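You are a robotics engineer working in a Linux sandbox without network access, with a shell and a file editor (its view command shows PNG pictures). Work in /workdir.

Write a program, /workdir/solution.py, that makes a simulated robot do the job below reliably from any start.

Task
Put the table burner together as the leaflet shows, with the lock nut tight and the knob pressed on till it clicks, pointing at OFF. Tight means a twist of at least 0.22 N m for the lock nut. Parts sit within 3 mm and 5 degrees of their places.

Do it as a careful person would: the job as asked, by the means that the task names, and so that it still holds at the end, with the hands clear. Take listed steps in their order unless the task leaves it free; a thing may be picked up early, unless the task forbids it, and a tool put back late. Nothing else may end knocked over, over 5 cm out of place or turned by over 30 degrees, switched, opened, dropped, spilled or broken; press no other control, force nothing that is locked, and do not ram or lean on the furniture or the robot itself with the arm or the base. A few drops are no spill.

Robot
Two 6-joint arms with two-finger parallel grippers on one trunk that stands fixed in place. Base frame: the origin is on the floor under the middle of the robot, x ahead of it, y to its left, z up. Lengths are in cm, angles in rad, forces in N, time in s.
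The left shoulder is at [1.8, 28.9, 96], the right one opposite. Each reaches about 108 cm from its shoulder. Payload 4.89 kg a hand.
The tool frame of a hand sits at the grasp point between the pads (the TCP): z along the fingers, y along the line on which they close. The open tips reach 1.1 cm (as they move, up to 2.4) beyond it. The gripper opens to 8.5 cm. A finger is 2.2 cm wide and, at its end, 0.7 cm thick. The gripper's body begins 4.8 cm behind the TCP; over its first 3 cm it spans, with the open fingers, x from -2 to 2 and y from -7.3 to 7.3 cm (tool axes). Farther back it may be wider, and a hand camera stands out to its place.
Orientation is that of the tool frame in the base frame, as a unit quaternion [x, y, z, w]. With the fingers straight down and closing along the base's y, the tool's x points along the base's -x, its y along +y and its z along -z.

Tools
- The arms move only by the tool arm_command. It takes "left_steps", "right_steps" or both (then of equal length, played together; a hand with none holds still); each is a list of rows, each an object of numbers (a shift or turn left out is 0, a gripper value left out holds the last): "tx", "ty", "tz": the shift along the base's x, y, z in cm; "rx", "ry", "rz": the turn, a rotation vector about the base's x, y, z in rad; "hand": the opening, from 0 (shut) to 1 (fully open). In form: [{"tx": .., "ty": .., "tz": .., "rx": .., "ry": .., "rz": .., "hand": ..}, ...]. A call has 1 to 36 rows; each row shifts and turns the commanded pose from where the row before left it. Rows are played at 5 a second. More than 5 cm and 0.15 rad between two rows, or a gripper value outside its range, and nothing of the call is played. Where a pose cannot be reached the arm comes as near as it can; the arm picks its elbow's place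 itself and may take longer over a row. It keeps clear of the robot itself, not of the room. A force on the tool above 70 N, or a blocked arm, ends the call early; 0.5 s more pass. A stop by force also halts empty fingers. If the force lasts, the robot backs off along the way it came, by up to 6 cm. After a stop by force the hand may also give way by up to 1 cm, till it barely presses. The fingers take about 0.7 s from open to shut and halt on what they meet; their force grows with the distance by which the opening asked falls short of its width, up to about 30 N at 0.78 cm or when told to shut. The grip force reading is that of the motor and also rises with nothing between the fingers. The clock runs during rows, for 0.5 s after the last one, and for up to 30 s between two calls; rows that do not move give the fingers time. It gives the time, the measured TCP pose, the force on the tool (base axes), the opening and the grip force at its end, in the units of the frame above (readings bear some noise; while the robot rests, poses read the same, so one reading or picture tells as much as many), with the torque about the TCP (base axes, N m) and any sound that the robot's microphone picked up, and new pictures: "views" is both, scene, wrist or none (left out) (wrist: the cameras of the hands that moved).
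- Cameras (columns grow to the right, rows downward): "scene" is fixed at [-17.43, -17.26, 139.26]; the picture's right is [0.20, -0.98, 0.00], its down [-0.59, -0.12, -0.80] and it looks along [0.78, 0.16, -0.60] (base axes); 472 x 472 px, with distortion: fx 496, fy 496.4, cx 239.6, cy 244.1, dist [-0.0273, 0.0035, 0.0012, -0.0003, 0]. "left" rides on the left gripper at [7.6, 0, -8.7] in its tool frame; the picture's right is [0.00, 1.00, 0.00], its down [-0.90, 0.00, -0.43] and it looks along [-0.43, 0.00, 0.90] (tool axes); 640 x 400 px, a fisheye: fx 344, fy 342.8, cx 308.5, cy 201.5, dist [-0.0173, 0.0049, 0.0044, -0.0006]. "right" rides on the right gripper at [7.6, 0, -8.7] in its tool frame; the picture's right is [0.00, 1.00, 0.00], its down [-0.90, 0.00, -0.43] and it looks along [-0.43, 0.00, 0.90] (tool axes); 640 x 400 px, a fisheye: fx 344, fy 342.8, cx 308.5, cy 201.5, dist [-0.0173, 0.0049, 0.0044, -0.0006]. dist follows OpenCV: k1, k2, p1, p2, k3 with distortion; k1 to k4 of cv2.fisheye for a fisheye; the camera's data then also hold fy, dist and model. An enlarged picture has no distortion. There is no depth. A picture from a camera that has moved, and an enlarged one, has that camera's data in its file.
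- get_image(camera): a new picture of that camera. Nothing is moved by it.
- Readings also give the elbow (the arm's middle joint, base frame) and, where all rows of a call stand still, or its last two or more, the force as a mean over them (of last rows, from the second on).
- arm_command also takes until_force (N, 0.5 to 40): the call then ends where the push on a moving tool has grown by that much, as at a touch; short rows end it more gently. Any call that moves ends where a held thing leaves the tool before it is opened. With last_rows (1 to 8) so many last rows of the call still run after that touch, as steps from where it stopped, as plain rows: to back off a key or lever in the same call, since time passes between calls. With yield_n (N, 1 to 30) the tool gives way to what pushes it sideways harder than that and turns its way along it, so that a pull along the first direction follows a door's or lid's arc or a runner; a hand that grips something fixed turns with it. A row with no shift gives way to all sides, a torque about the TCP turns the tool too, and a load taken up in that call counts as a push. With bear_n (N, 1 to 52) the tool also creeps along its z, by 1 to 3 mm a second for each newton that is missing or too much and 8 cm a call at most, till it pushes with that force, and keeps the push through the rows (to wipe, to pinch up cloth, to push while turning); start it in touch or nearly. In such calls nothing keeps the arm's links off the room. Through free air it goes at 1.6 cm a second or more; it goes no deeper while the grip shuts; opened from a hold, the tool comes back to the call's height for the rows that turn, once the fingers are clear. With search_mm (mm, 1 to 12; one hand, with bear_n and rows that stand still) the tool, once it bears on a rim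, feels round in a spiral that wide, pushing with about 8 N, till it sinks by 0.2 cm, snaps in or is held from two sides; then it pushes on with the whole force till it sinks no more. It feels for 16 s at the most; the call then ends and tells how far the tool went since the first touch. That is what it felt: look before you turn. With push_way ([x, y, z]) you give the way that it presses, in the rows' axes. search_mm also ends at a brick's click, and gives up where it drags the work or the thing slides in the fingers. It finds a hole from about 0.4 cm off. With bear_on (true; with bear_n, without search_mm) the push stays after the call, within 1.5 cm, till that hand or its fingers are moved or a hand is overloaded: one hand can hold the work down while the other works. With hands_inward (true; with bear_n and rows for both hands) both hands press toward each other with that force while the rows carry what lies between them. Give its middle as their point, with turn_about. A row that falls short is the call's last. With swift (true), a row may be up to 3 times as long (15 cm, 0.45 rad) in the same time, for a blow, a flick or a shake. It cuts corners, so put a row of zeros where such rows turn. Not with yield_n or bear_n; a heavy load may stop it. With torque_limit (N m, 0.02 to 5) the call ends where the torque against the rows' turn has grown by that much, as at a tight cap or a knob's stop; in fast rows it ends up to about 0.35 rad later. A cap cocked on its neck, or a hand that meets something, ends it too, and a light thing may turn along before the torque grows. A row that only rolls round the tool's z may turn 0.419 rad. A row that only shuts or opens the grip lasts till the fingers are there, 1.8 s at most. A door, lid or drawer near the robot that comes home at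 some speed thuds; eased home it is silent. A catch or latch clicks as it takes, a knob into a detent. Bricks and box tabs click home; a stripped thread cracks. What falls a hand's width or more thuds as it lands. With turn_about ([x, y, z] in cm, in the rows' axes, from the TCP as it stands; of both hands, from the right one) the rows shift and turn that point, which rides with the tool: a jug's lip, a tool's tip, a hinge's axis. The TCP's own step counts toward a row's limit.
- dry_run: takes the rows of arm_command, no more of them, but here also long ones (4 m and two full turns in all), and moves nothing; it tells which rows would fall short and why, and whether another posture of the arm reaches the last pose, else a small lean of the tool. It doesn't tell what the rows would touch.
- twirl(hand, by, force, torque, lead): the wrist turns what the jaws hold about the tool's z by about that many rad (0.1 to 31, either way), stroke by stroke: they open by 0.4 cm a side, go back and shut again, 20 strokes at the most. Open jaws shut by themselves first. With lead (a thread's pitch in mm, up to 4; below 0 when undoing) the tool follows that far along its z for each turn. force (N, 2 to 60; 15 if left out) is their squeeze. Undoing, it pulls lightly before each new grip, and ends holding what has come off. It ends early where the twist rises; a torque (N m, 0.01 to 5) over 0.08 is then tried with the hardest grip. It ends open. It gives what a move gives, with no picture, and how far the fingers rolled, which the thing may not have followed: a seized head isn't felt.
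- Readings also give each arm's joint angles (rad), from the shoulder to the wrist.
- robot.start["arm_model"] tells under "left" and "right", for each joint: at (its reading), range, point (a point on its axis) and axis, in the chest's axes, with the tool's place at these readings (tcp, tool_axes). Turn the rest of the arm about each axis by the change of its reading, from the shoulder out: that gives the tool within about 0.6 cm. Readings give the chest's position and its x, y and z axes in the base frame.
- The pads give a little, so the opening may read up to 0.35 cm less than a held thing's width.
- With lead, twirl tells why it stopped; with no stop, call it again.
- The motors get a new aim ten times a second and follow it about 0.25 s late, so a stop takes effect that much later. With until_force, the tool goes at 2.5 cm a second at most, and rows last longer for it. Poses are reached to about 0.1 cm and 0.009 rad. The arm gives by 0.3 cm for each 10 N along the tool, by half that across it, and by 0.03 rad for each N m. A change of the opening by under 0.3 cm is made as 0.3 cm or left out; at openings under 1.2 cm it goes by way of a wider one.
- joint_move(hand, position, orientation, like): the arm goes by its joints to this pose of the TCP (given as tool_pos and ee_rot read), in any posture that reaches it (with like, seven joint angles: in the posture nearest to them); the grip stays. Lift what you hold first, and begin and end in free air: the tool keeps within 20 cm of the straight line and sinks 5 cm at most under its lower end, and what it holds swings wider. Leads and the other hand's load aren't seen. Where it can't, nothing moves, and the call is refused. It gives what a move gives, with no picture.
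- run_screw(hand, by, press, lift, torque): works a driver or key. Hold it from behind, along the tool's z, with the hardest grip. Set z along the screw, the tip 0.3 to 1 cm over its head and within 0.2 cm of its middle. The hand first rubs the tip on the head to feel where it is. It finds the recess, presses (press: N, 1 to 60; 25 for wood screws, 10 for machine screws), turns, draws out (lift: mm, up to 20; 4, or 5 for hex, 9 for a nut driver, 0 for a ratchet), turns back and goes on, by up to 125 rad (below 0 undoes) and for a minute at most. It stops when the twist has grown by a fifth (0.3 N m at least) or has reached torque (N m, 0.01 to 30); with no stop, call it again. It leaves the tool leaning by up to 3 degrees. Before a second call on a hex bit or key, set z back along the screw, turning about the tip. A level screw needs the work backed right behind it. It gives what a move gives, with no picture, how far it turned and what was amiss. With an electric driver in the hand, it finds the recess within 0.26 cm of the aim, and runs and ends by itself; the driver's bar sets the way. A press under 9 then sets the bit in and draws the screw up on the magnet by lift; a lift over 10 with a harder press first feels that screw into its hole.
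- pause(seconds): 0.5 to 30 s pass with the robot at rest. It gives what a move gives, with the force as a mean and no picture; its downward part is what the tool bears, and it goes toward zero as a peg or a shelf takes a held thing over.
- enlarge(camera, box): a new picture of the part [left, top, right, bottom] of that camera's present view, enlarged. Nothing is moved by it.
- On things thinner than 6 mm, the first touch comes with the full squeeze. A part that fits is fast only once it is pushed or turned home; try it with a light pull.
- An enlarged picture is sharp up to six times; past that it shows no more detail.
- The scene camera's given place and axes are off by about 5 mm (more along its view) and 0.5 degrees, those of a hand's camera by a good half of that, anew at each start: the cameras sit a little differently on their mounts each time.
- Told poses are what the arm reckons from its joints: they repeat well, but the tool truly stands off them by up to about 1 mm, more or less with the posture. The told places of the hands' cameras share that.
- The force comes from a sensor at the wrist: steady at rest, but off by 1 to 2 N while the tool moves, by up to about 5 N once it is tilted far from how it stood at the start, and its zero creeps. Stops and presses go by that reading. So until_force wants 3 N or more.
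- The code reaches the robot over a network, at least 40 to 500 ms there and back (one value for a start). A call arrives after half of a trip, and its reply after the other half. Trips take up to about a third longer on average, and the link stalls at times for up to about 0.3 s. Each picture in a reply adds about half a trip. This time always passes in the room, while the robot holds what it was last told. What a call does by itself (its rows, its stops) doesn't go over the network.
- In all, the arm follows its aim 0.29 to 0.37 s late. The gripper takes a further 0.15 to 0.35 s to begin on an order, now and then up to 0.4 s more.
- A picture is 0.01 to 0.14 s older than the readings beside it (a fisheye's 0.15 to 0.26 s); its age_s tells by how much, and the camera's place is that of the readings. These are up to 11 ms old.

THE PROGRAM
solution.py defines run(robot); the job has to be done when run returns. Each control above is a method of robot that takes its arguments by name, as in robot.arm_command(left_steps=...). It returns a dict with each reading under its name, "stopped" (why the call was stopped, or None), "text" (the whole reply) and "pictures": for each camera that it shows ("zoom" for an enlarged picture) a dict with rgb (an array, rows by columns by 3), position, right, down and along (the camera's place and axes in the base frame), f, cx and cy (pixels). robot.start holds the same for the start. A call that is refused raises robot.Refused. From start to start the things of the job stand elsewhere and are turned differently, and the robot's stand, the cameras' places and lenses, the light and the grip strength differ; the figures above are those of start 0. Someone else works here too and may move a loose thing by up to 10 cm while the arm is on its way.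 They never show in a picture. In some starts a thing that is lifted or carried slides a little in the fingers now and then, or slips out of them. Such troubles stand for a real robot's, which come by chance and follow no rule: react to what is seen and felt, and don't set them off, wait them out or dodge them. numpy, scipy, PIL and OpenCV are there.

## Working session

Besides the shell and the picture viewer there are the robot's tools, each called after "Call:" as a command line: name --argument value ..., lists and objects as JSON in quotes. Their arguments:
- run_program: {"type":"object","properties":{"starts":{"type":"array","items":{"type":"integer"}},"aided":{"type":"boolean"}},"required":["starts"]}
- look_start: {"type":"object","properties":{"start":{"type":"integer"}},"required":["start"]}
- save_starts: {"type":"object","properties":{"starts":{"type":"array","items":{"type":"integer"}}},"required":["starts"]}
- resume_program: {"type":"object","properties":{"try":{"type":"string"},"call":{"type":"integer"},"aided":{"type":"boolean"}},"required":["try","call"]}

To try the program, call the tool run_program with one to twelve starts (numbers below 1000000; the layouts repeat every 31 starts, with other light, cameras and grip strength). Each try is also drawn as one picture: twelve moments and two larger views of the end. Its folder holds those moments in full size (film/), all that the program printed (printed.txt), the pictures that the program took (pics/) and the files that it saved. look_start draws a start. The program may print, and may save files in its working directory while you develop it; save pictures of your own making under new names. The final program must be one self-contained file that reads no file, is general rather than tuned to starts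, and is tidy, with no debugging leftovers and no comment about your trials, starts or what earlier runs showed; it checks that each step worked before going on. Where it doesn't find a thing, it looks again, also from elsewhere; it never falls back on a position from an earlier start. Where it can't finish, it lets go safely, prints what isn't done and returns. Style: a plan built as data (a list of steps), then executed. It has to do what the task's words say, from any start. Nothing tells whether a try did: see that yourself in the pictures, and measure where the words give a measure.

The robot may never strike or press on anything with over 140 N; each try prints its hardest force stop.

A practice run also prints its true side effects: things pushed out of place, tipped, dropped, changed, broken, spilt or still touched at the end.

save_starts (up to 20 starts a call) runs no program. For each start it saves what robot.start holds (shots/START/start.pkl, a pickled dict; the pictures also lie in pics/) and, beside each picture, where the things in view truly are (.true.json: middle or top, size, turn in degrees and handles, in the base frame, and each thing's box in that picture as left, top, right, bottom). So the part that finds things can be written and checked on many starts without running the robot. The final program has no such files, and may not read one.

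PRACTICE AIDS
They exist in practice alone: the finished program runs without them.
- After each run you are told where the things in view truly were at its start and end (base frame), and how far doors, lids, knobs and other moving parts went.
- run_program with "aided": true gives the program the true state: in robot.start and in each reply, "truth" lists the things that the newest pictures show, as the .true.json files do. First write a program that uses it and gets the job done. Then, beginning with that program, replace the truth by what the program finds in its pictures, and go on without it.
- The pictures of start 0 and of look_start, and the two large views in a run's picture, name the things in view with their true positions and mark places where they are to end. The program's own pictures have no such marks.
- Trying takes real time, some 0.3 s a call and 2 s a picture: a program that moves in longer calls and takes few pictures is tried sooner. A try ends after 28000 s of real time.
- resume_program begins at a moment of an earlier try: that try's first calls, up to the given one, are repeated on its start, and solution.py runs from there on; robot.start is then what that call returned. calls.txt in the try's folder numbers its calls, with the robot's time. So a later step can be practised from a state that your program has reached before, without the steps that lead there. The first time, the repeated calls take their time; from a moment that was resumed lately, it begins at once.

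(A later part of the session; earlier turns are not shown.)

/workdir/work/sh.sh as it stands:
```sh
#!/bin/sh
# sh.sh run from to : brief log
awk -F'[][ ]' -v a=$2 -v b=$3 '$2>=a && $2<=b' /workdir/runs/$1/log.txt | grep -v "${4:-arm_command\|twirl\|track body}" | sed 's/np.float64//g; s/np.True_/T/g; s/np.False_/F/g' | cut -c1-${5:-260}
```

```bash
cd /workdir; cat src/b_vision.py; cat work/debug.py work/build.sh
```

```text
# ---------------------------------------------------------------------------------------------
# Seeing: shapes are laid over the edges and colours of a picture
# ---------------------------------------------------------------------------------------------

PITCH = 0.4
WORK_AREA = (15.0, -30.0), (99.0, 22.0)


def camera_pose(picture):
    pose = np.eye(4)
    axes = np.c_[picture["right"], picture["down"], picture["along"]]
    pose[:3, :3] = Rotation.from_matrix(axes).as_matrix()
    pose[:3, 3] = picture["position"]
    return pose


class Lens:
    def __init__(self, picture):
        self.focal = np.array([picture["f"], picture.get("fy", picture["f"])])
        self.centre = np.array([picture["cx"], picture["cy"]])
        self.fisheye = picture["dist"] if picture.get("model") == "fisheye" else None
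        self.size = np.array(picture["rgb"].shape[1::-1])

    def project(self, points):
        if self.fisheye is None:
            return points[..., :2] / np.maximum(points[..., 2:], 0.1) * self.focal + self.centre
        radius = np.hypot(points[..., 0], points[..., 1]) + 1e-9
        angle = np.arctan2(radius, points[..., 2])
        bent = angle * np.polyval(np.r_[self.fisheye[::-1], 1.0], angle ** 2)
        return points[..., :2] * (bent / radius)[..., None] * self.focal + self.centre


class View:
    """A picture of the hand camera, with the hand as it stood."""
    WAYS = 8

    def __init__(self, picture, mount, hand):
        self.lens, self.told, self.hand = Lens(picture), camera_pose(picture), hand
        self.camera = self.told @ mount
        self.image = cv2.GaussianBlur(picture["rgb"].astype(np.float32), (0, 0), 0.8)
        sample = self.image[::4, ::4].reshape(-1, 3)
        self.white = np.median(sample[sample[:, 2] >= np.percentile(sample[:, 2], 75)], axis=0)
        self.maps = {}

    def project(self, points):
        return self.lens.project(apply(inverse(self.camera), points))

    def scale(self, point):
        """Pixels to a cm at this point."""
        return self.lens.focal[0] / np.linalg.norm(point - place(self.camera))

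    def inside(self, pixels):
        return np.all((pixels > 3) & (pixels < self.lens.size - 4), axis=-1)

    def cells(self, pixels):
        cell = np.clip(np.round(pixels), 0, self.lens.size - 1).astype(int)
        return cell[..., 1], cell[..., 0]

    def sees(self, points, things):
        """Which of the points are in the picture and hidden neither by the things nor by the hand."""
        rays = place(self.camera) - points
        length = np.linalg.norm(rays, axis=1, keepdims=True)
        steps = np.r_[np.arange(0.08, 3, 0.08), np.arange(3, 14, 0.2)]
        near = points[:, None] + np.minimum(steps, length)[..., None] * (rays / length)[:, None]
        free = self.inside(self.project(points))
        for thing in things:
            free &= thing.distance(near).min(1) > -0.03
        far = place(self.camera) - np.minimum(np.arange(3, 18, 0.2), length)[..., None] * (rays / length)[:, None]
        return free & ~self.hand.shape.hides(apply(inverse(self.hand.pose), far)).any(1)

    def coloured(self, colour):
        """Where the picture has this colour, as judged against its white."""
        if colour not in self.maps:
            tone = np.log(self.image / self.white + 0.05)
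            warm, red = tone[..., 0] - tone[..., 2], tone[..., 0] - tone[..., 1]
            light = np.exp(tone[..., 1])
            self.maps[colour] = {
                "blue": lambda: warm < -0.4,
                "brass": lambda: ((warm > 0.45) & (red < 0.36 * warm) & (light > 0.25))
                | ((self.image[..., 1] > 238) & (light > 1.1)),
                "orange": lambda: (warm > 0.45) & (red > 0.36 * warm) & (red < 0.85 * warm),
                "wood": lambda: (warm > 0.25) & (warm < 0.95) & (red > 0.2 * warm) & (red < 0.6 * warm),
                "grey": lambda: (np.abs(warm + 0.08) < 0.25) & (light > 0.35),
                "black": lambda: (light < 0.68) & (np.abs(warm + 0.1) < 0.42),
            }[colour]()
        return self.maps[colour]

    def has_colour(self, colour, points):
        pixels = self.project(points)
        return self.coloured(colour)[self.cells(pixels)] & self.inside(pixels)

    def edge_maps(self, tolerance):
        """For each of WAYS directions, how strong an edge lies within about `tolerance` pixels."""
        if "edges" not in self.maps:
            dx, dy = (cv2.Sobel(self.image, cv2.CV_32F, *order) / 8 for order in ((1, 0), (0, 1)))
            cos, sin = (dx * dx - dy * dy).mean(2), (2 * dx * dy).mean(2)
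            size = np.hypot(cos, sin) ** 0.5 / (self.image.mean(2) + 25)
            normal = np.arctan2(sin, cos) / 2
            column, row = np.meshgrid(*(np.arange(n, dtype=np.float32) for n in self.lens.size))
            crest = np.ones(size.shape, bool)
            for side in (-1, 1):
                crest &= size >= cv2.remap(size, column + side * np.cos(normal), row + side * np.sin(normal),
                                           cv2.INTER_LINEAR)
            strength = edge_strength(size) * crest
            self.maps["edges"] = [strength * np.cos(normal - np.pi * way / self.WAYS) ** 16
                                  for way in range(self.WAYS)]
        reach = max(1, round(tolerance))
        if reach not in self.maps:
            disc = cv2.getStructuringElement(cv2.MORPH_ELLIPSE, (2 * reach + 1,) * 2)
            self.maps[reach] = np.array([cv2.GaussianBlur(cv2.dilate(way.astype(np.float32), disc), (0, 0), reach * 0.7)
                                         for way in self.maps["edges"]])
        return self.maps[reach]

    def edge_score(self, poses, edges, tolerance):
        """How well the edges fit the picture at each of the poses."""
        relative = inverse(self.camera) @ poses
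        pixels = self.lens.project(apply(relative, edges[:, :3]))
        ahead = self.lens.project(apply(relative, edges[:, :3] + 0.05 * edges[:, 3:])) - pixels
        way = np.round(np.arctan2(-ahead[..., 0], ahead[..., 1]) / np.pi * self.WAYS).astype(int) % self.WAYS
        return (self.edge_maps(tolerance)[(way,) + self.cells(pixels)] * self.inside(pixels)).mean(-1)

    def crossings(self, pixels, normals, reach):
        """Offsets and strengths of the edges met along each normal."""
        offsets = np.arange(-reach - 1, reach + 1.01, 0.5)
        profile = 0
        for aside in (-1.5, 0, 1.5):
            at = pixels[:, None] + offsets[:, None] * normals[:, None] + aside * (normals[:, None, ::-1] * (1, -1))
            at = at.astype(np.float32)
            profile = profile + cv2.remap(self.image, at[..., 0], at[..., 1], cv2.INTER_LINEAR,
                                          borderMode=cv2.BORDER_REPLICATE) / 3
        slope = np.sqrt(np.square(profile[:, 2:] - profile[:, :-2]).mean(2))
        before, here, after = slope[:, :-2], slope[:, 1:-1], slope[:, 2:]
        peak = (here > before) & (here >= after)
        fine = 0.25 * (before - after) / np.minimum(before - 2 * here + after, -1e-6) * peak
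        return offsets[2:-2] + fine, peak * edge_strength(here / (profile[:, 2:-2].mean(2) + 25))


class Change:
    """What differs between two views from the same place."""

    def __init__(self, before, after):
        self.before, self.after = before, after
        image = before.image * np.median(after.image / (before.image + 1e-3), axis=(0, 1))
        self.low, self.high = (spread(image, np.ones((3, 3))) for spread in (cv2.erode, cv2.dilate))

    def at(self, points):
        """Whether the picture has changed in the direction of each point, or does not show it."""
        pixels, cells = self.after.project(points), self.before.cells(self.before.project(points))
        value = self.after.image[self.after.cells(pixels)]
        excess = np.maximum(self.low[cells] - value, value - self.high[cells]).max(-1)
        return (excess > 6 + 0.12 * value.mean(-1)) | ~self.after.inside(pixels)

    def places(self, ground, shape):
        """The points of the ground at which the shape may have turned up, the likeliest first."""
        points = ground + (0, 0, 0.5)
        pixels, depth = self.after.project(points), np.linalg.norm(points - place(self.after.camera), axis=-1)
        changed = self.at(points) & self.after.inside(pixels) & in_work_area(points)
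        signs = changed * (0.5 + 0.5 * self.after.has_colour(shape.colour, points))
        share = cv2.blur(signs, (int(1.8 * shape.radius / PITCH),) * 2)
        while share.max() > 0.04:
            best = np.unravel_index(share.argmax(), share.shape)
            aside = np.linalg.norm(pixels - pixels[best], axis=-1) / self.after.scale(ground[best])
            share[aside < 2.0 + shape.radius] = 0
            yield ground[aside < PITCH][depth[aside < PITCH].argmin()]


def in_work_area(points):
    return np.all((points[..., :2] > WORK_AREA[0]) & (points[..., :2] < WORK_AREA[1]), axis=-1)


def edge_strength(contrast):
    return np.clip((contrast - 0.012) / 0.035, 0, 1)


def visible_edges(view, thing, others):
    edges = thing.shape.edges
    return edges[view.sees(apply(thing.pose, edges[:, :3]), [thing] + list(others))]


def colour_share(view, thing, others=()):
    """The share of the thing's visible bulk that has its colour."""
    points = apply(thing.pose, thing.shape.core)
    points = points[view.sees(points, others)]
    if len(points) < 3:
        return 0.0
    return float(view.has_colour(thing.shape.colour, points).mean())


def refine(views, thing, spread, others=(), frame=None, start=None, widths=(4, 2, 1.2, 0.8), mount_spread=None):
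    """Fits the thing's pose, and if asked the camera's mount, to the edges in the views.

    `spread` is how far the pose may differ from the thing's, along and about the axes of `frame`
    (its own, if left out). Returns the fitted thing and the change of the mount.
    """
    frame = thing.pose if frame is None else frame
    prior = np.r_[spread, np.zeros(6) if mount_spread is None else mount_spread]
    free = np.flatnonzero(prior)
    stiffness = np.diag(prior[free] ** -2.0)
    state = np.r_[np.zeros(6) if start is None else start, np.zeros(6)]
    shown = [visible_edges(view, replace(thing, pose=varied(thing.pose, frame, state[:6])), others) for view in views]
    sights = [(view, edges) for view, edges in zip(views, shown) if len(edges)]
    if sum(map(len, shown)) < 12:
        return replace(thing, match=0.0), np.eye(4)

    def pixels(values, ahead=0.0):
        pose = varied(thing.pose, frame, values[:6])
        return [view.lens.project(apply(inverse(view.camera @ twist(values[6:])) @ pose,
                                        edges[:, :3] + ahead * edges[:, 3:])) for view, edges in sights]

    for width in widths:
        now = pixels(state)
        normals = [(b - a)[:, ::-1] * (1, -1) for a, b in zip(now, pixels(state, 0.02))]
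        normals = [n / (np.linalg.norm(n, axis=1, keepdims=True) + 1e-12) for n in normals]
        found = [view.crossings(p, n, int(3 * width) + 1) for (view, _), p, n in zip(sights, now, normals)]
        offset, strength = (np.vstack(part) for part in zip(*found))
        slopes = np.array([((np.vstack(pixels(state + 1e-3 * np.eye(12)[i])) - np.vstack(now))
                            * np.vstack(normals)).sum(1) / 1e-3 for i in free]).T
        step = np.zeros(len(free))
        for _ in range(8):
            pull = strength * np.exp(-0.5 * ((offset - (slopes @ step)[:, None]) / width) ** 2)
            total = pull.sum(1)
            aim, weight = (pull * offset).sum(1) / (total + 1e-9), total / (total + 0.2) / (2 + width)
            step = np.linalg.solve(slopes.T @ (slopes * weight[:, None]) + stiffness,
                                   slopes.T @ (weight * aim) - stiffness @ state[free])
        state[free] += step
    close = np.sqrt(strength) * np.exp(-0.5 * ((offset - (slopes @ step)[:, None]) / 1.3) ** 2)
    return Thing(thing.shape, varied(thing.pose, frame, state[:6]), float(close.max(1).mean())), twist(state[6:])


def joint_score(views, poses, edges, tolerance):
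    """How well each view's own edges fit it at each of the poses, on average."""
    return np.mean([view.edge_score(poses, shown, tolerance) for view, shown in zip(views, edges)], axis=0)


def track(views, thing, spread, others=(), frame=None):
    """Finds the thing near its pose: tries many poses within the spread and refines the best."""
    spread, frame = np.array(spread, float), thing.pose if frame is None else frame
    edges = [visible_edges(view, thing, others) for view in views]
    if min(map(len, edges)) < 12:
        return replace(thing, match=0.0)
    edges = [shown[::max(1, len(shown) // 120)] for shown in edges]
    random = np.random.default_rng(0)
    sway = max(spread[:3].max(), np.radians(spread[3:].max()) * thing.shape.radius)
    tolerance = np.clip(views[0].scale(thing.middle()) * sway / 12, 1, 7)
    trials = random.normal(size=(3000, 6)) * spread * random.uniform(0.2, 1.2, (3000, 1))
    starts = [np.zeros(6)]
    score = joint_score(views, varied(thing.pose, frame, trials), edges, tolerance)
    for _ in range(4):
        best = trials[score.argmax()]
        nearby = best + random.normal(size=(300, 6)) * spread / 6
        starts.append(nearby[joint_score(views, varied(thing.pose, frame, nearby), edges, tolerance).argmax()])
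        score[np.linalg.norm((trials - best) / np.maximum(spread, 1e-9), axis=1) < 0.6] = 0
    widths = (1.5 * tolerance + 1, tolerance / 2 + 1, 1.5, 1.0)
    fits = [refine(views, thing, spread, others, frame, start, widths)[0] for start in starts]
    best = max(fits, key=lambda fit: fit.match)
    start = untwist(inverse(frame) @ best.pose @ inverse(thing.pose) @ frame)
    return refine(views, thing, spread, others, frame, start, (1.2, 0.8))[0]


def standing(shape, height, view, headings=(0.0,)):
    """Upright poses at this height all over the work area near the camera, one batch for each heading."""
    pitch = 0.3 if shape.symmetric else 0.6
    spots = np.stack(np.meshgrid(*(np.arange(*ends, pitch) for ends in zip(*WORK_AREA)), height), -1).reshape(-1, 3)
    spots = spots[(np.linalg.norm(spots - place(view.camera), axis=1) < 50) & view.inside(view.project(spots))]
    for angle in headings:
        poses = np.tile(turn("z", angle), (len(spots), 1, 1))
        poses[:, :3, 3] = spots
        yield poses


def relief(things, table, centre, cells):
    """A grid of points around the centre that lie on top of the table and of the things."""
    steps, rises = np.arange(-cells, cells + 1) * PITCH, np.arange(0, 14, 0.1)
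    grid = np.stack(np.meshgrid(centre[0] + steps, centre[1] + steps, table, indexing="ij"), -1)[:, :, 0]
    ground = grid.copy()
    for thing in things:
        near = np.linalg.norm((grid - thing.middle())[..., :2], axis=-1) < 1.7 * thing.shape.radius
        solid = thing.distance(grid[near][:, None] + rises[:, None] * (0, 0, 1)) < 0.02
        ground[near, 2] = np.maximum(ground[near, 2], table + (solid * rises).max(1, initial=0))
    return ground


def fallen(shape, things, table, centre, reach):
    """Poses in which the shape can have come to rest near the centre, on the table or on the things."""
    cells, border = int(reach / PITCH), int(shape.radius / PITCH) + 3
    ground = relief(things, table, centre, cells + border)
    windows = np.lib.stride_tricks.sliding_window_view(ground[..., 2].astype(np.float32), (2 * cells + 1,) * 2)
    spots = ground[border:-border, border:-border] * (1, 1, 0)
    rolls, nods = (range(0, 360, 10), [0]) if shape.symmetric else (range(0, 360, 15), range(-90, 91, 15))
    tilts = np.array([[turn("y", nod) @ turn("x", roll) @ shift(*-shape.middle) for nod in nods] for roll in rolls])
    for angle in range(0, 180 if shape.symmetric else 360, 12):
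        turns = turn("z", angle) @ tilts
        levels = np.empty(turns.shape[:2] + spots.shape[:2], np.float32)
        for index in np.ndindex(turns.shape[:2]):
            skin = apply(turns[index], shape.skin).astype(np.float32)
            row, column = np.round(skin[:, :2] / PITCH).astype(int).T + border
            levels[index] = (windows[row, column] - skin[:, 2, None, None]).max(0)
        stable = levels <= minimum_filter(levels, (3, 3, 1, 1), mode=("wrap", "nearest", "nearest", "nearest")) + 0.1
        for index in zip(*np.nonzero(stable.any((2, 3)))):
            poses = np.tile(turns[index], (stable[index].sum(), 1, 1))
            poses[:, :3, 3] += spots[stable[index]] + levels[index][stable[index]][:, None] * (0, 0, 1)
            yield poses


def search(views, shape, batches, spread, others=(), count=3, least=0.3, sign=None):
    """The poses that fit the views best, out of batches that each share one orientation.

    `sign` tells at which points there is a sign of the thing, by default its colour in the first view;
    poses with less than the `least` share of that are passed over.
    """
    sign = sign or partial(views[0].has_colour, shape.colour)
    found, scores, tolerance = [], [], None
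    for poses in batches:
        poses = poses[sign(apply(poses, shape.core[::4])).mean(1) >= 0.6 * least]
        share = sign(apply(poses, shape.core)).mean(1)
        poses, share = poses[share >= least], share[share >= least]
        if len(poses):
            tolerance = tolerance or views[0].scale(place(poses[len(poses) // 2])) * spread[0] / 2.5
            edges = [exposed_edges(shape, poses[0], view.camera[:3, 2]) for view in views]
            found.append(poses)
            scores.append(joint_score(views, poses, edges, tolerance) * (0.7 + 0.3 * share))
    if not found:
        return []
    best = np.argsort(-np.concatenate(scores))[:6000]
    poses, scores, things = np.vstack(found)[best], np.concatenate(scores)[best], []
    corners = apply(poses, [(0, 0, -1), (0, 0, 3)] if shape.symmetric else shape.core[[6, 7]])
    if shape is not BODY:
        scores *= views[0].sees(apply(poses, [shape.middle])[:, 0], ())
    while len(things) < count and scores.max() > 0.15:
        best = scores.argmax()
        scores[np.linalg.norm(corners - corners[best], axis=-1).max(1) < 1.2] = 0
        widths = np.geomspace(min(2 * tolerance, 10), 1, 4)
        thing = refine(views, Thing(shape, poses[best]), spread, others, widths=widths)[0]
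        seen = max(len(visible_edges(view, thing, others)) for view in views) / len(shape.edges)
        trust = (0.7 + 0.3 * sign(apply(thing.pose, shape.core)).mean()) * min(1.0, seen / 0.4)
        things.append(replace(thing, match=thing.match * trust))
    return sorted(things, key=lambda thing: -thing.match)


def exposed_edges(shape, pose, sight):
    """Some fifty samples of the edges that the shape does not hide from this line of sight."""
    edges = shape.edges[::max(1, len(shape.edges) // 90)]
    rays = edges[:, None, :3] - np.arange(0.1, 2.5, 0.15)[:, None] * (sight @ pose[:3, :3])
    return edges[shape.distance(rays).min(1) > -0.03]


def calibrate(views, body):
    """The body and the change of the camera's mount that agree with all the views."""
    fits = [track([view], body, (0.8, 0.8, 0.8, 1.0, 1.0, 1.5)) for view in views]
    pairs = [(view, fit) for view, fit in zip(views, fits) if fit.match > 0.5]
    if len(pairs) < 4:
        return replace(body, match=0.0), np.eye(4)

    def misfit(values):
        pose, mount = body.pose @ twist(values[:6]), twist(values[6:])
        gaps = [apply(view.camera @ mount @ inverse(view.camera) @ fit.pose, body.shape.core)
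                - apply(pose, body.shape.core) for view, fit in pairs]
        return np.r_[np.ravel(gaps), 0.02 * values]

    values = least_squares(misfit, np.zeros(12), loss="soft_l1", f_scale=0.1).x
    mount = twist(values[6:])
    for view in views:
        view.camera = view.camera @ mount
    body, rest = refine(views, replace(body, pose=body.pose @ twist(values[:6])), (0.5, 0.5, 0.5, 0.3, 0.3, 1.0),
                        widths=(3, 1.5, 1.0, 0.8), mount_spread=(0.3, 0.3, 0.3, 0.5, 0.5, 0.5))
    return body, mount @ rest


def marked(view, knob):
    """The knob, turned so that its y axis runs along its white mark."""
    along = np.linspace(0.3, 1.1, 17)

    def light(poses, across):
        x, y = np.meshgrid(across, along)
        points = np.c_[x.ravel(), y.ravel(), np.full(x.size, knob.shape.height)]
        at = view.project(apply(poses, points)).astype(np.float32).reshape(-1, len(across), 2)
        values = cv2.remap(view.image.mean(2), at[..., 0], at[..., 1], cv2.INTER_LINEAR)
        return values.reshape(poses.shape[:-2] + x.shape)

    poses = np.array([knob.pose @ turn("z", angle) for angle in range(0, 360, 2)])
    values = light(poses, (-0.25, 0.0, 0.25))
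    stripe = np.median(values[..., 1] - np.maximum(values[..., 0], values[..., 2]), axis=1)
    if stripe.max() < 8:
        return replace(knob, match=0.0)
    pose, across = poses[stripe.argmax()], np.linspace(-0.25, 0.25, 51)
    values = light(pose, across)
    low, high = np.median(values, axis=1, keepdims=True), values.max(1, keepdims=True)
    weights = np.clip((values - low) / (high - low + 1e-6) - 0.3, 0, 0.4) + 1e-9
    slope = np.polyfit(along, weights @ across / weights.sum(1), 1)[0]
    return replace(knob, pose=pose @ turn("z", -np.degrees(np.arctan(slope))))


# ======================= development layer =======================
import pickle as _pk, time as _time, traceback as _tb, os as _os
np.set_printoptions(precision=2, suppress=True, linewidth=200)
_LOG = open("log.txt", "a"); _S = dict(n=0, t=0.0, pic=0, truth={}, recs=[])
_os.makedirs("dbg", exist_ok=True)
def note(*a):
    _LOG.write("[%d %.0fs] " % (_S["n"], _S["t"]) + " ".join(("%.2f" % x) if isinstance(x, float) else str(x) for x in a) + "\n"); _LOG.flush()
def _brief(text):
    return " | ".join(l for l in text.split("\n") if not l.startswith(("left", "right_", "right joints", "chest", "time_s")))[:600]
def _name(shape):
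    return next((k for k, v in SHAPES.items() if v is shape), "?")
class _Robot:
    def __init__(s, r): s.r = r; s.start = r.start; s.Refused = r.Refused
    def __getattr__(s, name):
        f = getattr(s.r, name)
        def call(**k):
            _S["n"] += 1
            r = f(**k); _S["t"] = r.get("time_s", _S["t"]) or _S["t"]
            for t in r.get("truth") or []: _S["truth"][t["name"] + (str(round(t["centre"][1])) if t["name"] == "pan support" else "")] = t
            _S["last_truth"] = r.get("truth")
            if name in ("get_image", "enlarge"): return r
            rows = k.get("right_steps", []); o = {a: b for a, b in k.items() if "steps" not in a}
            hand = [round(x["hand"] * 8.53, 2) for x in rows if "hand" in x]
            note("   ", name, len(rows), o or "", hand or "", r.get("right_tool_pos"), "F", r.get("right_ft_force"), "M", r.get("right_wrist_torque"), "w", r.get("right_width"), r.get("right_gripper_force"), _brief(r["text"]))
            return r
        return call
def _pack(t): return (_name(t.shape), t.pose, t.match)
def _draw(view, things, others, label):
    im = (255 * (view.image[..., ::-1] / 255) ** .7).astype(np.uint8).copy()
    for t, c in things:
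        for u in view.project(apply(t.pose, visible_edges(view, t, others)[:, :3])):
            cv2.circle(im, tuple(map(int, np.round(u))), 1, c, -1)
    cv2.imwrite("dbg/%03d_%s.jpg" % (_S["n"], label.replace(" ", "_")), im, [cv2.IMWRITE_JPEG_QUALITY, 88])
_vinit = View.__init__
def _vi(self, picture, mount, hand):
    _vinit(self, picture, mount, hand); self.n = _S["n"]
    _pk.dump(dict(picture={k: v for k, v in picture.items() if k != "rgb"}, png=cv2.imencode(".jpg", picture["rgb"], [cv2.IMWRITE_JPEG_QUALITY, 97])[1], mount=mount, width=hand.shape.half * 2, tool=hand.pose, truth=_S.get("last_truth")), open("dbg/view%03d.pkl" % self.n, "wb"))
View.__init__ = _vi
_track = track
def track(views, thing, spread, others=(), frame=None):
    if len(views) > 1: return _track(views, thing, spread, others, frame)
    view = views[0]; t0 = _time.process_time(); r = _track(views, thing, spread, others, frame); n = _name(thing.shape)
    tr = [t for t in (_S.get("last_truth") or []) if t["name"].endswith(n)]
    tr = min(tr, key=lambda t: np.linalg.norm(t["centre"] - r.middle())) if tr else None
    note("track", n, "at", place(r.pose), "lean %.1f head %.1f" % (lean(r.pose), heading(r.pose)), "change", untwist(inverse(thing.pose) @ r.pose), "match", r.match, "colour", colour_share(view, r, others), "%.1fs" % (_time.process_time() - t0),
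         ("TRUE", tr["centre"], tr["foot_top_z"], tr["yaw"], tr["tilt"]) if tr else "")
    _draw(view, [(r, (0, 255, 0))], others, n)
    _S["recs"].append((view.n, _pack(thing), np.array(spread), [_pack(o) for o in others], _pack(r), frame)); _pk.dump(_S["recs"], open("dbg/tracks.pkl", "wb"))
    return r
_search = search
def search(view, shape, *a, **k):
    t0 = _time.process_time(); r = _search(view, shape, *a, **k); note("search", _name(shape), [(t.middle().round(1).tolist(), round(lean(t.pose)), round(float(t.match), 2)) for t in r[:5]], "%.1fs" % (_time.process_time() - t0)); return r
_cal = calibrate
def calibrate(views, body):
    b, m = _cal(views, body); note("calibrate", untwist(b.pose), b.match, untwist(m)); return b, m
_tinit = Trouble.__init__
def _ti(self, *a):
    _tinit(self, *a); note("TROUBLE", *a)
Trouble.__init__ = _ti
_carry = Job.carry_out
def _co(self, step):
    i = PLAN.index(step); note("==== STEP", i, step.part)
    _pk.dump(dict(i=i, call=_S["n"], body=_pack(self.body), mount=self.arm.mount, eye=self.arm.eye, lens=self.arm.lens.__dict__, loose=[_pack(v) for v in self.loose], places=self.places), open("dbg/state%02d.pkl" % i, "wb"))
    try:
        return _carry(self, step)
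    except Failure as f:
        note("FAILED", f, [(k, v["centre"], v["tilt"]) for k, v in _S["truth"].items() if k.startswith(step.part)][-3:])
        if not (_DROP and i >= 7): raise
        self.back_off(); self.hold = None; self.done.append(step)
Job.carry_out = _co
_RESUME = None
_DROP = None
_insert, _move = Job.insert, Arm.move
def _ins(self, step):
    i = PLAN.index(step); rnd = _S.setdefault("rnd", np.random.default_rng(int(abs(self.body.pose[0, 3]) * 1e4)))
    if _DROP and i in _DROP["steps"] and _S.setdefault("drops", []).count(i) < _DROP.get("times", 1):
        _S["drops"].append(i)
        if rnd.random() < (_DROP["p"] if i < 8 else _DROP.get("ps", _DROP["p"])): _S["drop"] = rnd.uniform(*_DROP.get("span", (0.1, 1.0)))
    return _insert(self, step)
def _mv(self, *path, stride=4.5, width=None):
    if "drop" not in _S: return _move(self, *path, stride=stride, width=width)
    rows = rows_along(self.pose, path, stride) + still(4); share = _S.pop("drop")
    run = np.cumsum([np.hypot(r.get("tx", 0), r.get("ty", 0)) for r in rows]); k = int(np.searchsorted(run, share * run[-1]))
    rows = rows[:k + 3]; rows[max(0, k - 1)]["hand"] = float((self.width + 0.6) / OPEN)
    self.play(rows); self.grip(0.0); note("DROP at share", share, place(self.pose), "w", self.width)
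    raise Trouble("dropped for a test")
Job.insert, Arm.move = _ins, _mv
_lfc = Bench.look_for_changes
def _lf(self, step, point):
    _pk.dump(dict(n=_S["n"], earlier=self.earlier.n, part=step.part, things=[_pack(t) for t in self.things()], table=self.table), open("dbg/lost%03d.pkl" % _S["n"], "wb"))
    return _lfc(self, step, point)
Bench.look_for_changes = _lf
_loc = Job.locate
def _lc(self, step):
    t = _loc(self, step); tr = [x for x in (_S.get("last_truth") or []) if x["name"] == step.part]
    tr = min(tr, key=lambda x: np.linalg.norm(x["centre"] - t.middle())) if tr else None
    if _S.get("drops") and _S["drops"][-1] == PLAN.index(step): note("FOUND", t.middle(), "lean %.0f" % lean(t.pose), t.match, ("TRUE", tr["centre"], tr["tilt"]) if tr else "")
    return t
Job.locate = _lc
def _resume(robot):
    import base64; st = _pk.loads(base64.b64decode(_RESUME)); un = lambda p: Thing(SHAPES[p[0]], p[1], p[2])
    def ainit(self, robot):
        self.robot, self.reading, self.mount, self.eye = robot, robot.arm_command(right_steps=still(1)), st["mount"], st["eye"]
        self.clicked = False; self.lens = Lens.__new__(Lens); self.lens.__dict__.update(st["lens"])
    Arm.__init__ = ainit; _S["n"] = st["call"]
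    def prep(self):
        self.body = un(st["body"]); self.loose = [un(v) for v in st["loose"]]; self.places = st["places"]; self.done = list(PLAN[:st["i"]])
    Job.prepare = prep
_run = run
def run(robot):
    if _RESUME: _resume(robot)
    try:
        _run(_Robot(robot)); note("END")
    except Exception:
        note(_tb.format_exc()); print(_tb.format_exc()[-600:])
#!/bin/sh
# build.sh [final | state.pkl | -] [drop config]
cd /workdir; cat src/[a-z]_*.py > solution.py
if [ "$1" != final ]; then cat work/debug.py >> solution.py; fi
case "$1" in *.pkl) python3 -c "
import base64,pickle,sys
b=open('$1','rb').read(); print('resume at call',pickle.loads(b)['call'])
open('solution.py','a').write('_RESUME = %r\n'%base64.b64encode(b))";; esac
if [ -n "$2" ]; then echo "_DROP = $2" >> solution.py; fi
python3 -c "import ast;ast.parse(open('/workdir/solution.py').read())" && wc -l solution.py
```

```bash
cd /workdir; work/sh.sh 021_start2 393 416 xxxx 260; echo; work/sh.sh 021_start10 184 196 xxxx 260; echo; work/sh.sh 021_start17 149 158 xxxx 260
```

```text
[393 946s] search pan support [([72.7, -13.3, 74.5], 90, 0.8), ([72.7, -13.3, 74.6], 89, 0.77), ([68.8, -12.6, 78.0], 33, 0.38), ([72.3, -13.4, 75.4], 80, 0.38), ([69.0, -13.1, 77.1], 63, 0.38)] 17.6s
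[393 946s] fallen [([72.7, -13.3, 74.5], 89, 0.81, T, [1.0, 1.0]), ([72.7, -13.3, 74.5], 89, 0.81, T, [1.0, 1.0]), ([67.6, -12.6, 78.1], 30, 0.36, F, [0.0, 0.0]), ([72.4, -13.3, 75.2], 80, 0.32, T, [1.0, 1.0]), ([69.0, -13.1, 77.1], 63, 0.0, T, [1.0, 0.5])]
[393 946s] FOUND [ 72.71 -13.32  74.53] lean 89 0.81 ('TRUE', [72.9, -14.8, 74.6], 90)
[393 946s] grip 12.93 (False, 11.866666666666667, 1.4, (0.0))
[394 971s]     arm_command 15  [2.8] [75.39, -12.57, 80.96] F [0.0, -0.3, 0.2] M [0.04, 0.0, 0.0] w 2.80 0.00 
[395 971s] track pan support at [ 69.2  -17.12  74.53] lean 90.0 head -25.4 change [ 0.1   0.06 -0.05  0.   -0.5  -0.  ] match 0.67 colour 1.00 0.7s ('TRUE', [72.9, -14.8, 74.6], [74.0, 75.2], 154.0, 90)
[396 974s]     arm_command 3   [75.34, -12.55, 78.33] F [0.0, 0.2, 0.7] M [-0.02, 0.01, -0.01] w 2.80 0.20 
[397 975s]     arm_command 5 {'until_force': 5.0}  [75.31, -12.54, 76.36] F [0.9, 0.0, 1.9] M [0.05, 0.18, -0.01] w 2.80 0.10 
[398 977s]     arm_command 2  [0.0] [75.32, -12.55, 76.41] F [0.5, -0.3, 3.0] M [0.03, 0.08, 0.01] w 1.43 25.30 
[399 979s]     arm_command 7   [75.31, -12.54, 79.36] F [0.9, 0.2, -2.7] M [-0.01, 0.09, -0.01] w 1.43 25.10 
[400 979s] track pan support at [ 69.19 -17.1   77.39] lean 89.8 head -25.4 change [-0.    0.08  0.01  0.15  0.05  0.13] match 0.71 colour 1.00 0.6s ('TRUE', [72.9, -14.7, 77.5], [76.9, 78.1], 154.0, 90)
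[400 979s] track pan support at [ 69.2  -17.09  77.37] lean 91.5 head -25.9 change [-0.    0.1   0.03 -1.54  0.48  0.93] match 0.77 colour 1.00 0.4s ('TRUE', [72.9, -14.7, 77.5], [76.9, 78.1], 154.0, 90)
[400 979s] slide 0.34 0.74
[400 979s] set down [ 76.63 -10.62  74.59] 90.00 2.05 0.90
[401 983s]     arm_command 10   [78.51, -8.87, 79.76] F [0.6, -0.7, -1.7] M [0.11, 0.03, -0.01] w 1.43 24.90 
[402 986s]     arm_command 15 {'until_force': 4.0}  [78.49, -8.82, 76.46] F [0.9, 0.3, -0.7] M [-0.02, 0.1, 0.0] w 1.43 24.70 stopped in row 14 (right hand): the force on the tool changed by as much as was asked; the commanded pose now lies on the row's line, 
[403 988s]     arm_command 2  [2.8] [78.49, -8.83, 76.48] F [0.2, 0.2, 0.4] M [-0.03, 0.03, 0.01] w 2.77 0.10 
[404 990s]     arm_command 7   [78.43, -8.98, 80.56] F [1.6, 0.2, -0.6] M [-0.03, 0.24, -0.01] w 2.77 0.00 
[404 990s] FOUND [ 76.63 -10.62  74.59] lean 90 0.00 ('TRUE', [77.3, -11.7, 74.6], 90)
[404 990s] grip 12.12 (False, 11.866666666666667, 1.4, (0.0))
[405 992s]     arm_command 5  [2.8] [78.56, -8.72, 80.83] F [0.2, -0.6, 0.4] M [0.08, 0.03, 0.0] w 2.77 0.00 
[406 992s] track pan support at [ 74.97 -15.5   74.52] lean 90.0 head 0.2 change [-0.06  0.06  0.02  0.   -0.19  0.  ] match 0.69 colour 1.00 0.7s ('TRUE', [77.3, -11.7, 74.6], [74.0, 75.2], 180.0, 90)
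[407 994s]     arm_command 3   [78.57, -8.73, 78.34] F [0.2, 0.3, 1.4] M [-0.04, 0.05, 0.01] w 2.77 0.00 
[408 996s]     arm_command 5 {'until_force': 5.0}  [78.57, -8.8, 76.38] F [0.8, 0.4, 0.2] M [-0.05, 0.12, 0.0] w 2.77 0.00 
[409 997s]     arm_command 2  [0.0] [78.57, -8.81, 76.41] F [0.6, 0.0, 1.0] M [-0.11, 0.05, 0.01] w 1.43 25.10 
[410 999s]     arm_command 7   [78.56, -8.73, 79.35] F [0.5, -0.4, -1.8] M [0.11, 0.03, -0.01] w 1.43 25.20 
[411 999s] track pan support at [ 74.94 -15.45  77.44] lean 89.7 head 0.0 change [-0.02  0.01 -0.03  0.19  0.15  0.37] match 0.73 colour 1.00 0.9s ('TRUE', [77.3, -11.7, 77.5], [76.9, 78.1], 180.0, 90)
[411 999s] track pan support at [ 74.94 -15.45  77.43] lean 91.0 head -0.3 change [-0.02  0.02 -0.04 -1.07  0.52  0.86] match 0.77 colour 1.00 0.5s ('TRUE', [77.3, -11.7, 77.5], [76.9, 78.1], 180.0, 90)
[411 999s] slide 0.19 0.74
[411 999s] set down [ 76.63 -10.62  74.59] 90.00 1.40 0.80
[412 1003s]     arm_command 5   [78.62, -8.77, 79.69] F [0.0, 0.1, -1.6] M [0.01, -0.04, -0.01] w 1.43 24.30 
[413 1006s]     arm_command 15 {'until_force': 4.0}  [78.62, -8.77, 76.43] F [0.8, 0.7, 0.9] M [-0.19, 0.11, 0.02] w 1.43 25.10 stopped in row 14 (right hand): the force on the tool changed by as much as was asked; the commanded pose now lies on the row's line
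[414 1008s]     arm_command 2  [2.8] [78.62, -8.77, 76.43] F [0.2, 0.5, 0.3] M [-0.08, 0.04, 0.0] w 2.77 0.10 
[415 1010s]     arm_command 7   [78.56, -8.87, 80.39] F [0.0, 1.1, -0.3] M [-0.16, 0.0, -0.02] w 2.77 0.10 
[415 1010s] FOUND [ 76.63 -10.62  74.59] lean 90 0.00 ('TRUE', [77.4, -11.7, 74.6], 90)
[415 1010s] grip 12.12 (False, 11.866666666666667, 1.4, (0.0))
[416 1012s]     arm_command 5  [2.8] [78.6, -8.75, 80.91] F [-0.2, 0.3, 0.6] M [-0.04, -0.03, -0.01] w 2.77 0.10 

[184 533s] track small enamel disc at [63.01 -6.64 85.77] lean 122.8 head 65.7 change [-0.07  0.   -0.03 -0.87 -0.33  0.03] match 0.63 colour 1.00 0.5s ('TRUE', [62.5, -6.4, 85.3], [82.4, 88.2], 89.0, 123)
[184 533s] track small enamel disc at [62.86 -6.55 85.97] lean 123.9 head 65.6 change [-0.04 -0.26  0.01 -1.98 -0.43  0.35] match 0.68 colour 1.00 0.3s ('TRUE', [62.5, -6.4, 85.3], [82.4, 88.2], 89.0, 123)
[184 533s] track small enamel disc at [62.85 -6.55 85.98] lean 123.9 head 65.5 change [-0.04 -0.27  0.01 -1.99 -0.45  0.52] match 0.68 colour 1.00 0.4s ('TRUE', [62.5, -6.4, 85.3], [82.4, 88.2], 89.0, 123)
[184 533s] slide -0.20 0.65
[184 533s] set down [32.7   3.08 76.08] 90.00 31.96 -0.79
[185 541s]     arm_command 19   [33.48, 3.01, 80.32] F [0.5, -0.7, 0.4] M [0.09, 0.01, -0.08] w 4.16 26.80 
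[186 544s]     arm_command 15 {'until_force': 4.0}  [33.46, 3.06, 76.49] F [-0.2, -0.6, 1.6] M [0.04, -0.04, -0.07] w 4.08 24.80 stopped in row 15 (right hand): the force on the tool changed by as much as was asked; the commanded pose now lies on the row's lin
[187 546s]     arm_command 2  [5.6] [33.46, 3.06, 76.49] F [0.1, -0.6, 0.8] M [0.05, -0.03, -0.05] w 5.60 0.10 
[188 548s]     arm_command 7   [35.52, 3.04, 79.85] F [0.2, -0.4, 0.5] M [0.04, 0.01, -0.07] w 5.60 0.00 
[188 548s] FOUND [32.7   3.08 76.08] lean 90 0.00 ('TRUE', [32.8, 3.1, 76.1], 90)
[188 548s] grip 20.02 (False, 14.900000000000002, 1.4, (45.000906963126575))
[189 551s]     arm_command 14  [5.6] [27.96, 3.13, 80.46] F [-1.4, 2.8, 0.9] M [-0.28, -0.12, -0.21] w 5.60 0.10 right hand out of reach, approached as far as the arm can: row 12 (row 12: the arm would meet the robot's body; short by 0.8 cm and 0.0 rad)
[190 551s] track small enamel disc at [33.43  3.11 76.02] lean 89.8 head 90.0 change [ 0.03  0.06  0.02  0.18 -0.   -0.01] match 0.81 colour 1.00 0.6s ('TRUE', [32.8, 3.1, 76.1], [73.1, 79.0], 90.0, 90)
[191 553s]     arm_command 3   [27.98, 3.15, 80.33] F [-1.1, 3.0, 0.8] M [-0.31, -0.08, -0.24] w 5.60 0.00 right hand out of reach, approached as far as the arm can: row 1 (row 1: the arm would meet the robot's body; short by 3.0 cm and 0.0 rad)
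[192 554s]     arm_command 11 {'until_force': 5.0}  [27.97, 3.14, 80.33] F [-1.1, 2.9, 0.8] M [-0.29, -0.11, -0.23] w 5.60 0.20 right hand out of reach, approached as far as the arm can: row 1 (row 1: the arm would meet the robot's body; short by 0.5 cm and 0.
[193 556s]     arm_command 2  [0.0] [28.0, 3.15, 80.33] F [-1.6, 2.7, 0.7] M [-0.28, -0.15, -0.22] w 0.00 22.10 
[194 558s]     arm_command 2  [5.6] [28.0, 3.15, 80.33] F [-1.4, 2.7, 0.6] M [-0.27, -0.13, -0.21] w 5.56 0.00 
[194 558s] TROUBLE the fingers did not close on it as they should
[195 560s]     arm_command 5   [25.92, 3.18, 82.44] F [-1.1, 3.2, 0.6] M [-0.34, -0.12, -0.29] w 5.56 0.00 
[196 563s]     arm_command 10  [8.53] [26.19, 3.07, 98.14] F [-0.3, -0.6, 0.3] M [0.07, -0.05, 0.0] w 8.52 0.20 

[149 466s] track small flame crown at [ 77.71 -19.22  78.96] lean 179.8 head -0.1 change [-0.1   0.09  0.   -0.15  0.09  0.03] match 0.95 colour 1.00 0.6s ('TRUE', [77.8, -19.2, 78.0], [77.0, 79.0], 167.0, 180)
[149 466s] slide 0.03 0.95
[149 466s] set down [34.37  1.5  75.89] 90.00 44.92 0.01
[150 476s]     arm_command 30   [33.02, 1.48, 79.61] F [-0.8, -0.5, -3.4] M [-0.01, -0.28, 0.06] w 3.67 40.50 
[151 479s]     arm_command 15 {'until_force': 4.0}  [32.93, 1.56, 76.51] F [-0.8, -0.4, -2.3] M [-0.08, -0.29, 0.03] w 3.67 41.30 stopped in row 13 (right hand): the force on the tool changed by as much as was asked; the commanded pose now lies on the row's li
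[152 481s]     arm_command 2  [5.21] [32.93, 1.56, 76.51] F [-0.4, -0.3, -1.8] M [-0.07, -0.22, 0.06] w 5.24 0.00 
[153 483s]     arm_command 6   [30.7, 1.63, 78.67] F [-1.3, -0.2, -2.0] M [-0.04, -0.35, 0.01] w 5.24 0.10 right hand out of reach, approached as far as the arm can: row 4 (row 4: the arm would meet the robot's body; short by 0.9 cm and 0.0 rad)
[153 483s] FOUND [34.37  1.5  75.89] lean 90 0.00 ('TRUE', [34.4, 1.5, 75.9], 90)
[153 483s] grip 17.95 (False, 12.67, 1.4, (45.00027549649912))
[154 487s]     arm_command 16  [5.21] [38.81, 1.48, 80.29] F [-0.7, -0.6, -0.1] M [0.14, -0.05, -0.06] w 5.24 0.00 
[155 487s] track small flame crown at [33.36  1.38 75.91] lean 90.0 head 90.0 change [-0.05  0.11 -0.01 -0.01  0.01 -0.  ] match 0.90 colour 0.83 0.7s ('TRUE', [34.4, 1.5, 75.9], [73.6, 78.2], -90.0, 90)
[156 489s]     arm_command 3   [37.11, 1.35, 78.56] F [-1.8, -0.2, 3.4] M [0.07, -0.43, 0.01] w 5.24 0.00 
[157 490s]     arm_command 6 {'until_force': 5.0}  [37.06, 1.35, 78.49] F [-3.6, 0.5, 0.4] M [0.03, -0.16, 0.01] w 5.24 0.00 stopped in row 3 (right hand): the force on the tool changed by as much as was asked; the commanded pose now lies on the row's line, as
[157 490s] TROUBLE the fingers met something on their way down
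[158 492s]     arm_command 4   [39.24, 1.35, 80.61] F [-0.7, 0.0, -1.0] M [0.06, 0.04, -0.02] w 5.24 0.10 
```

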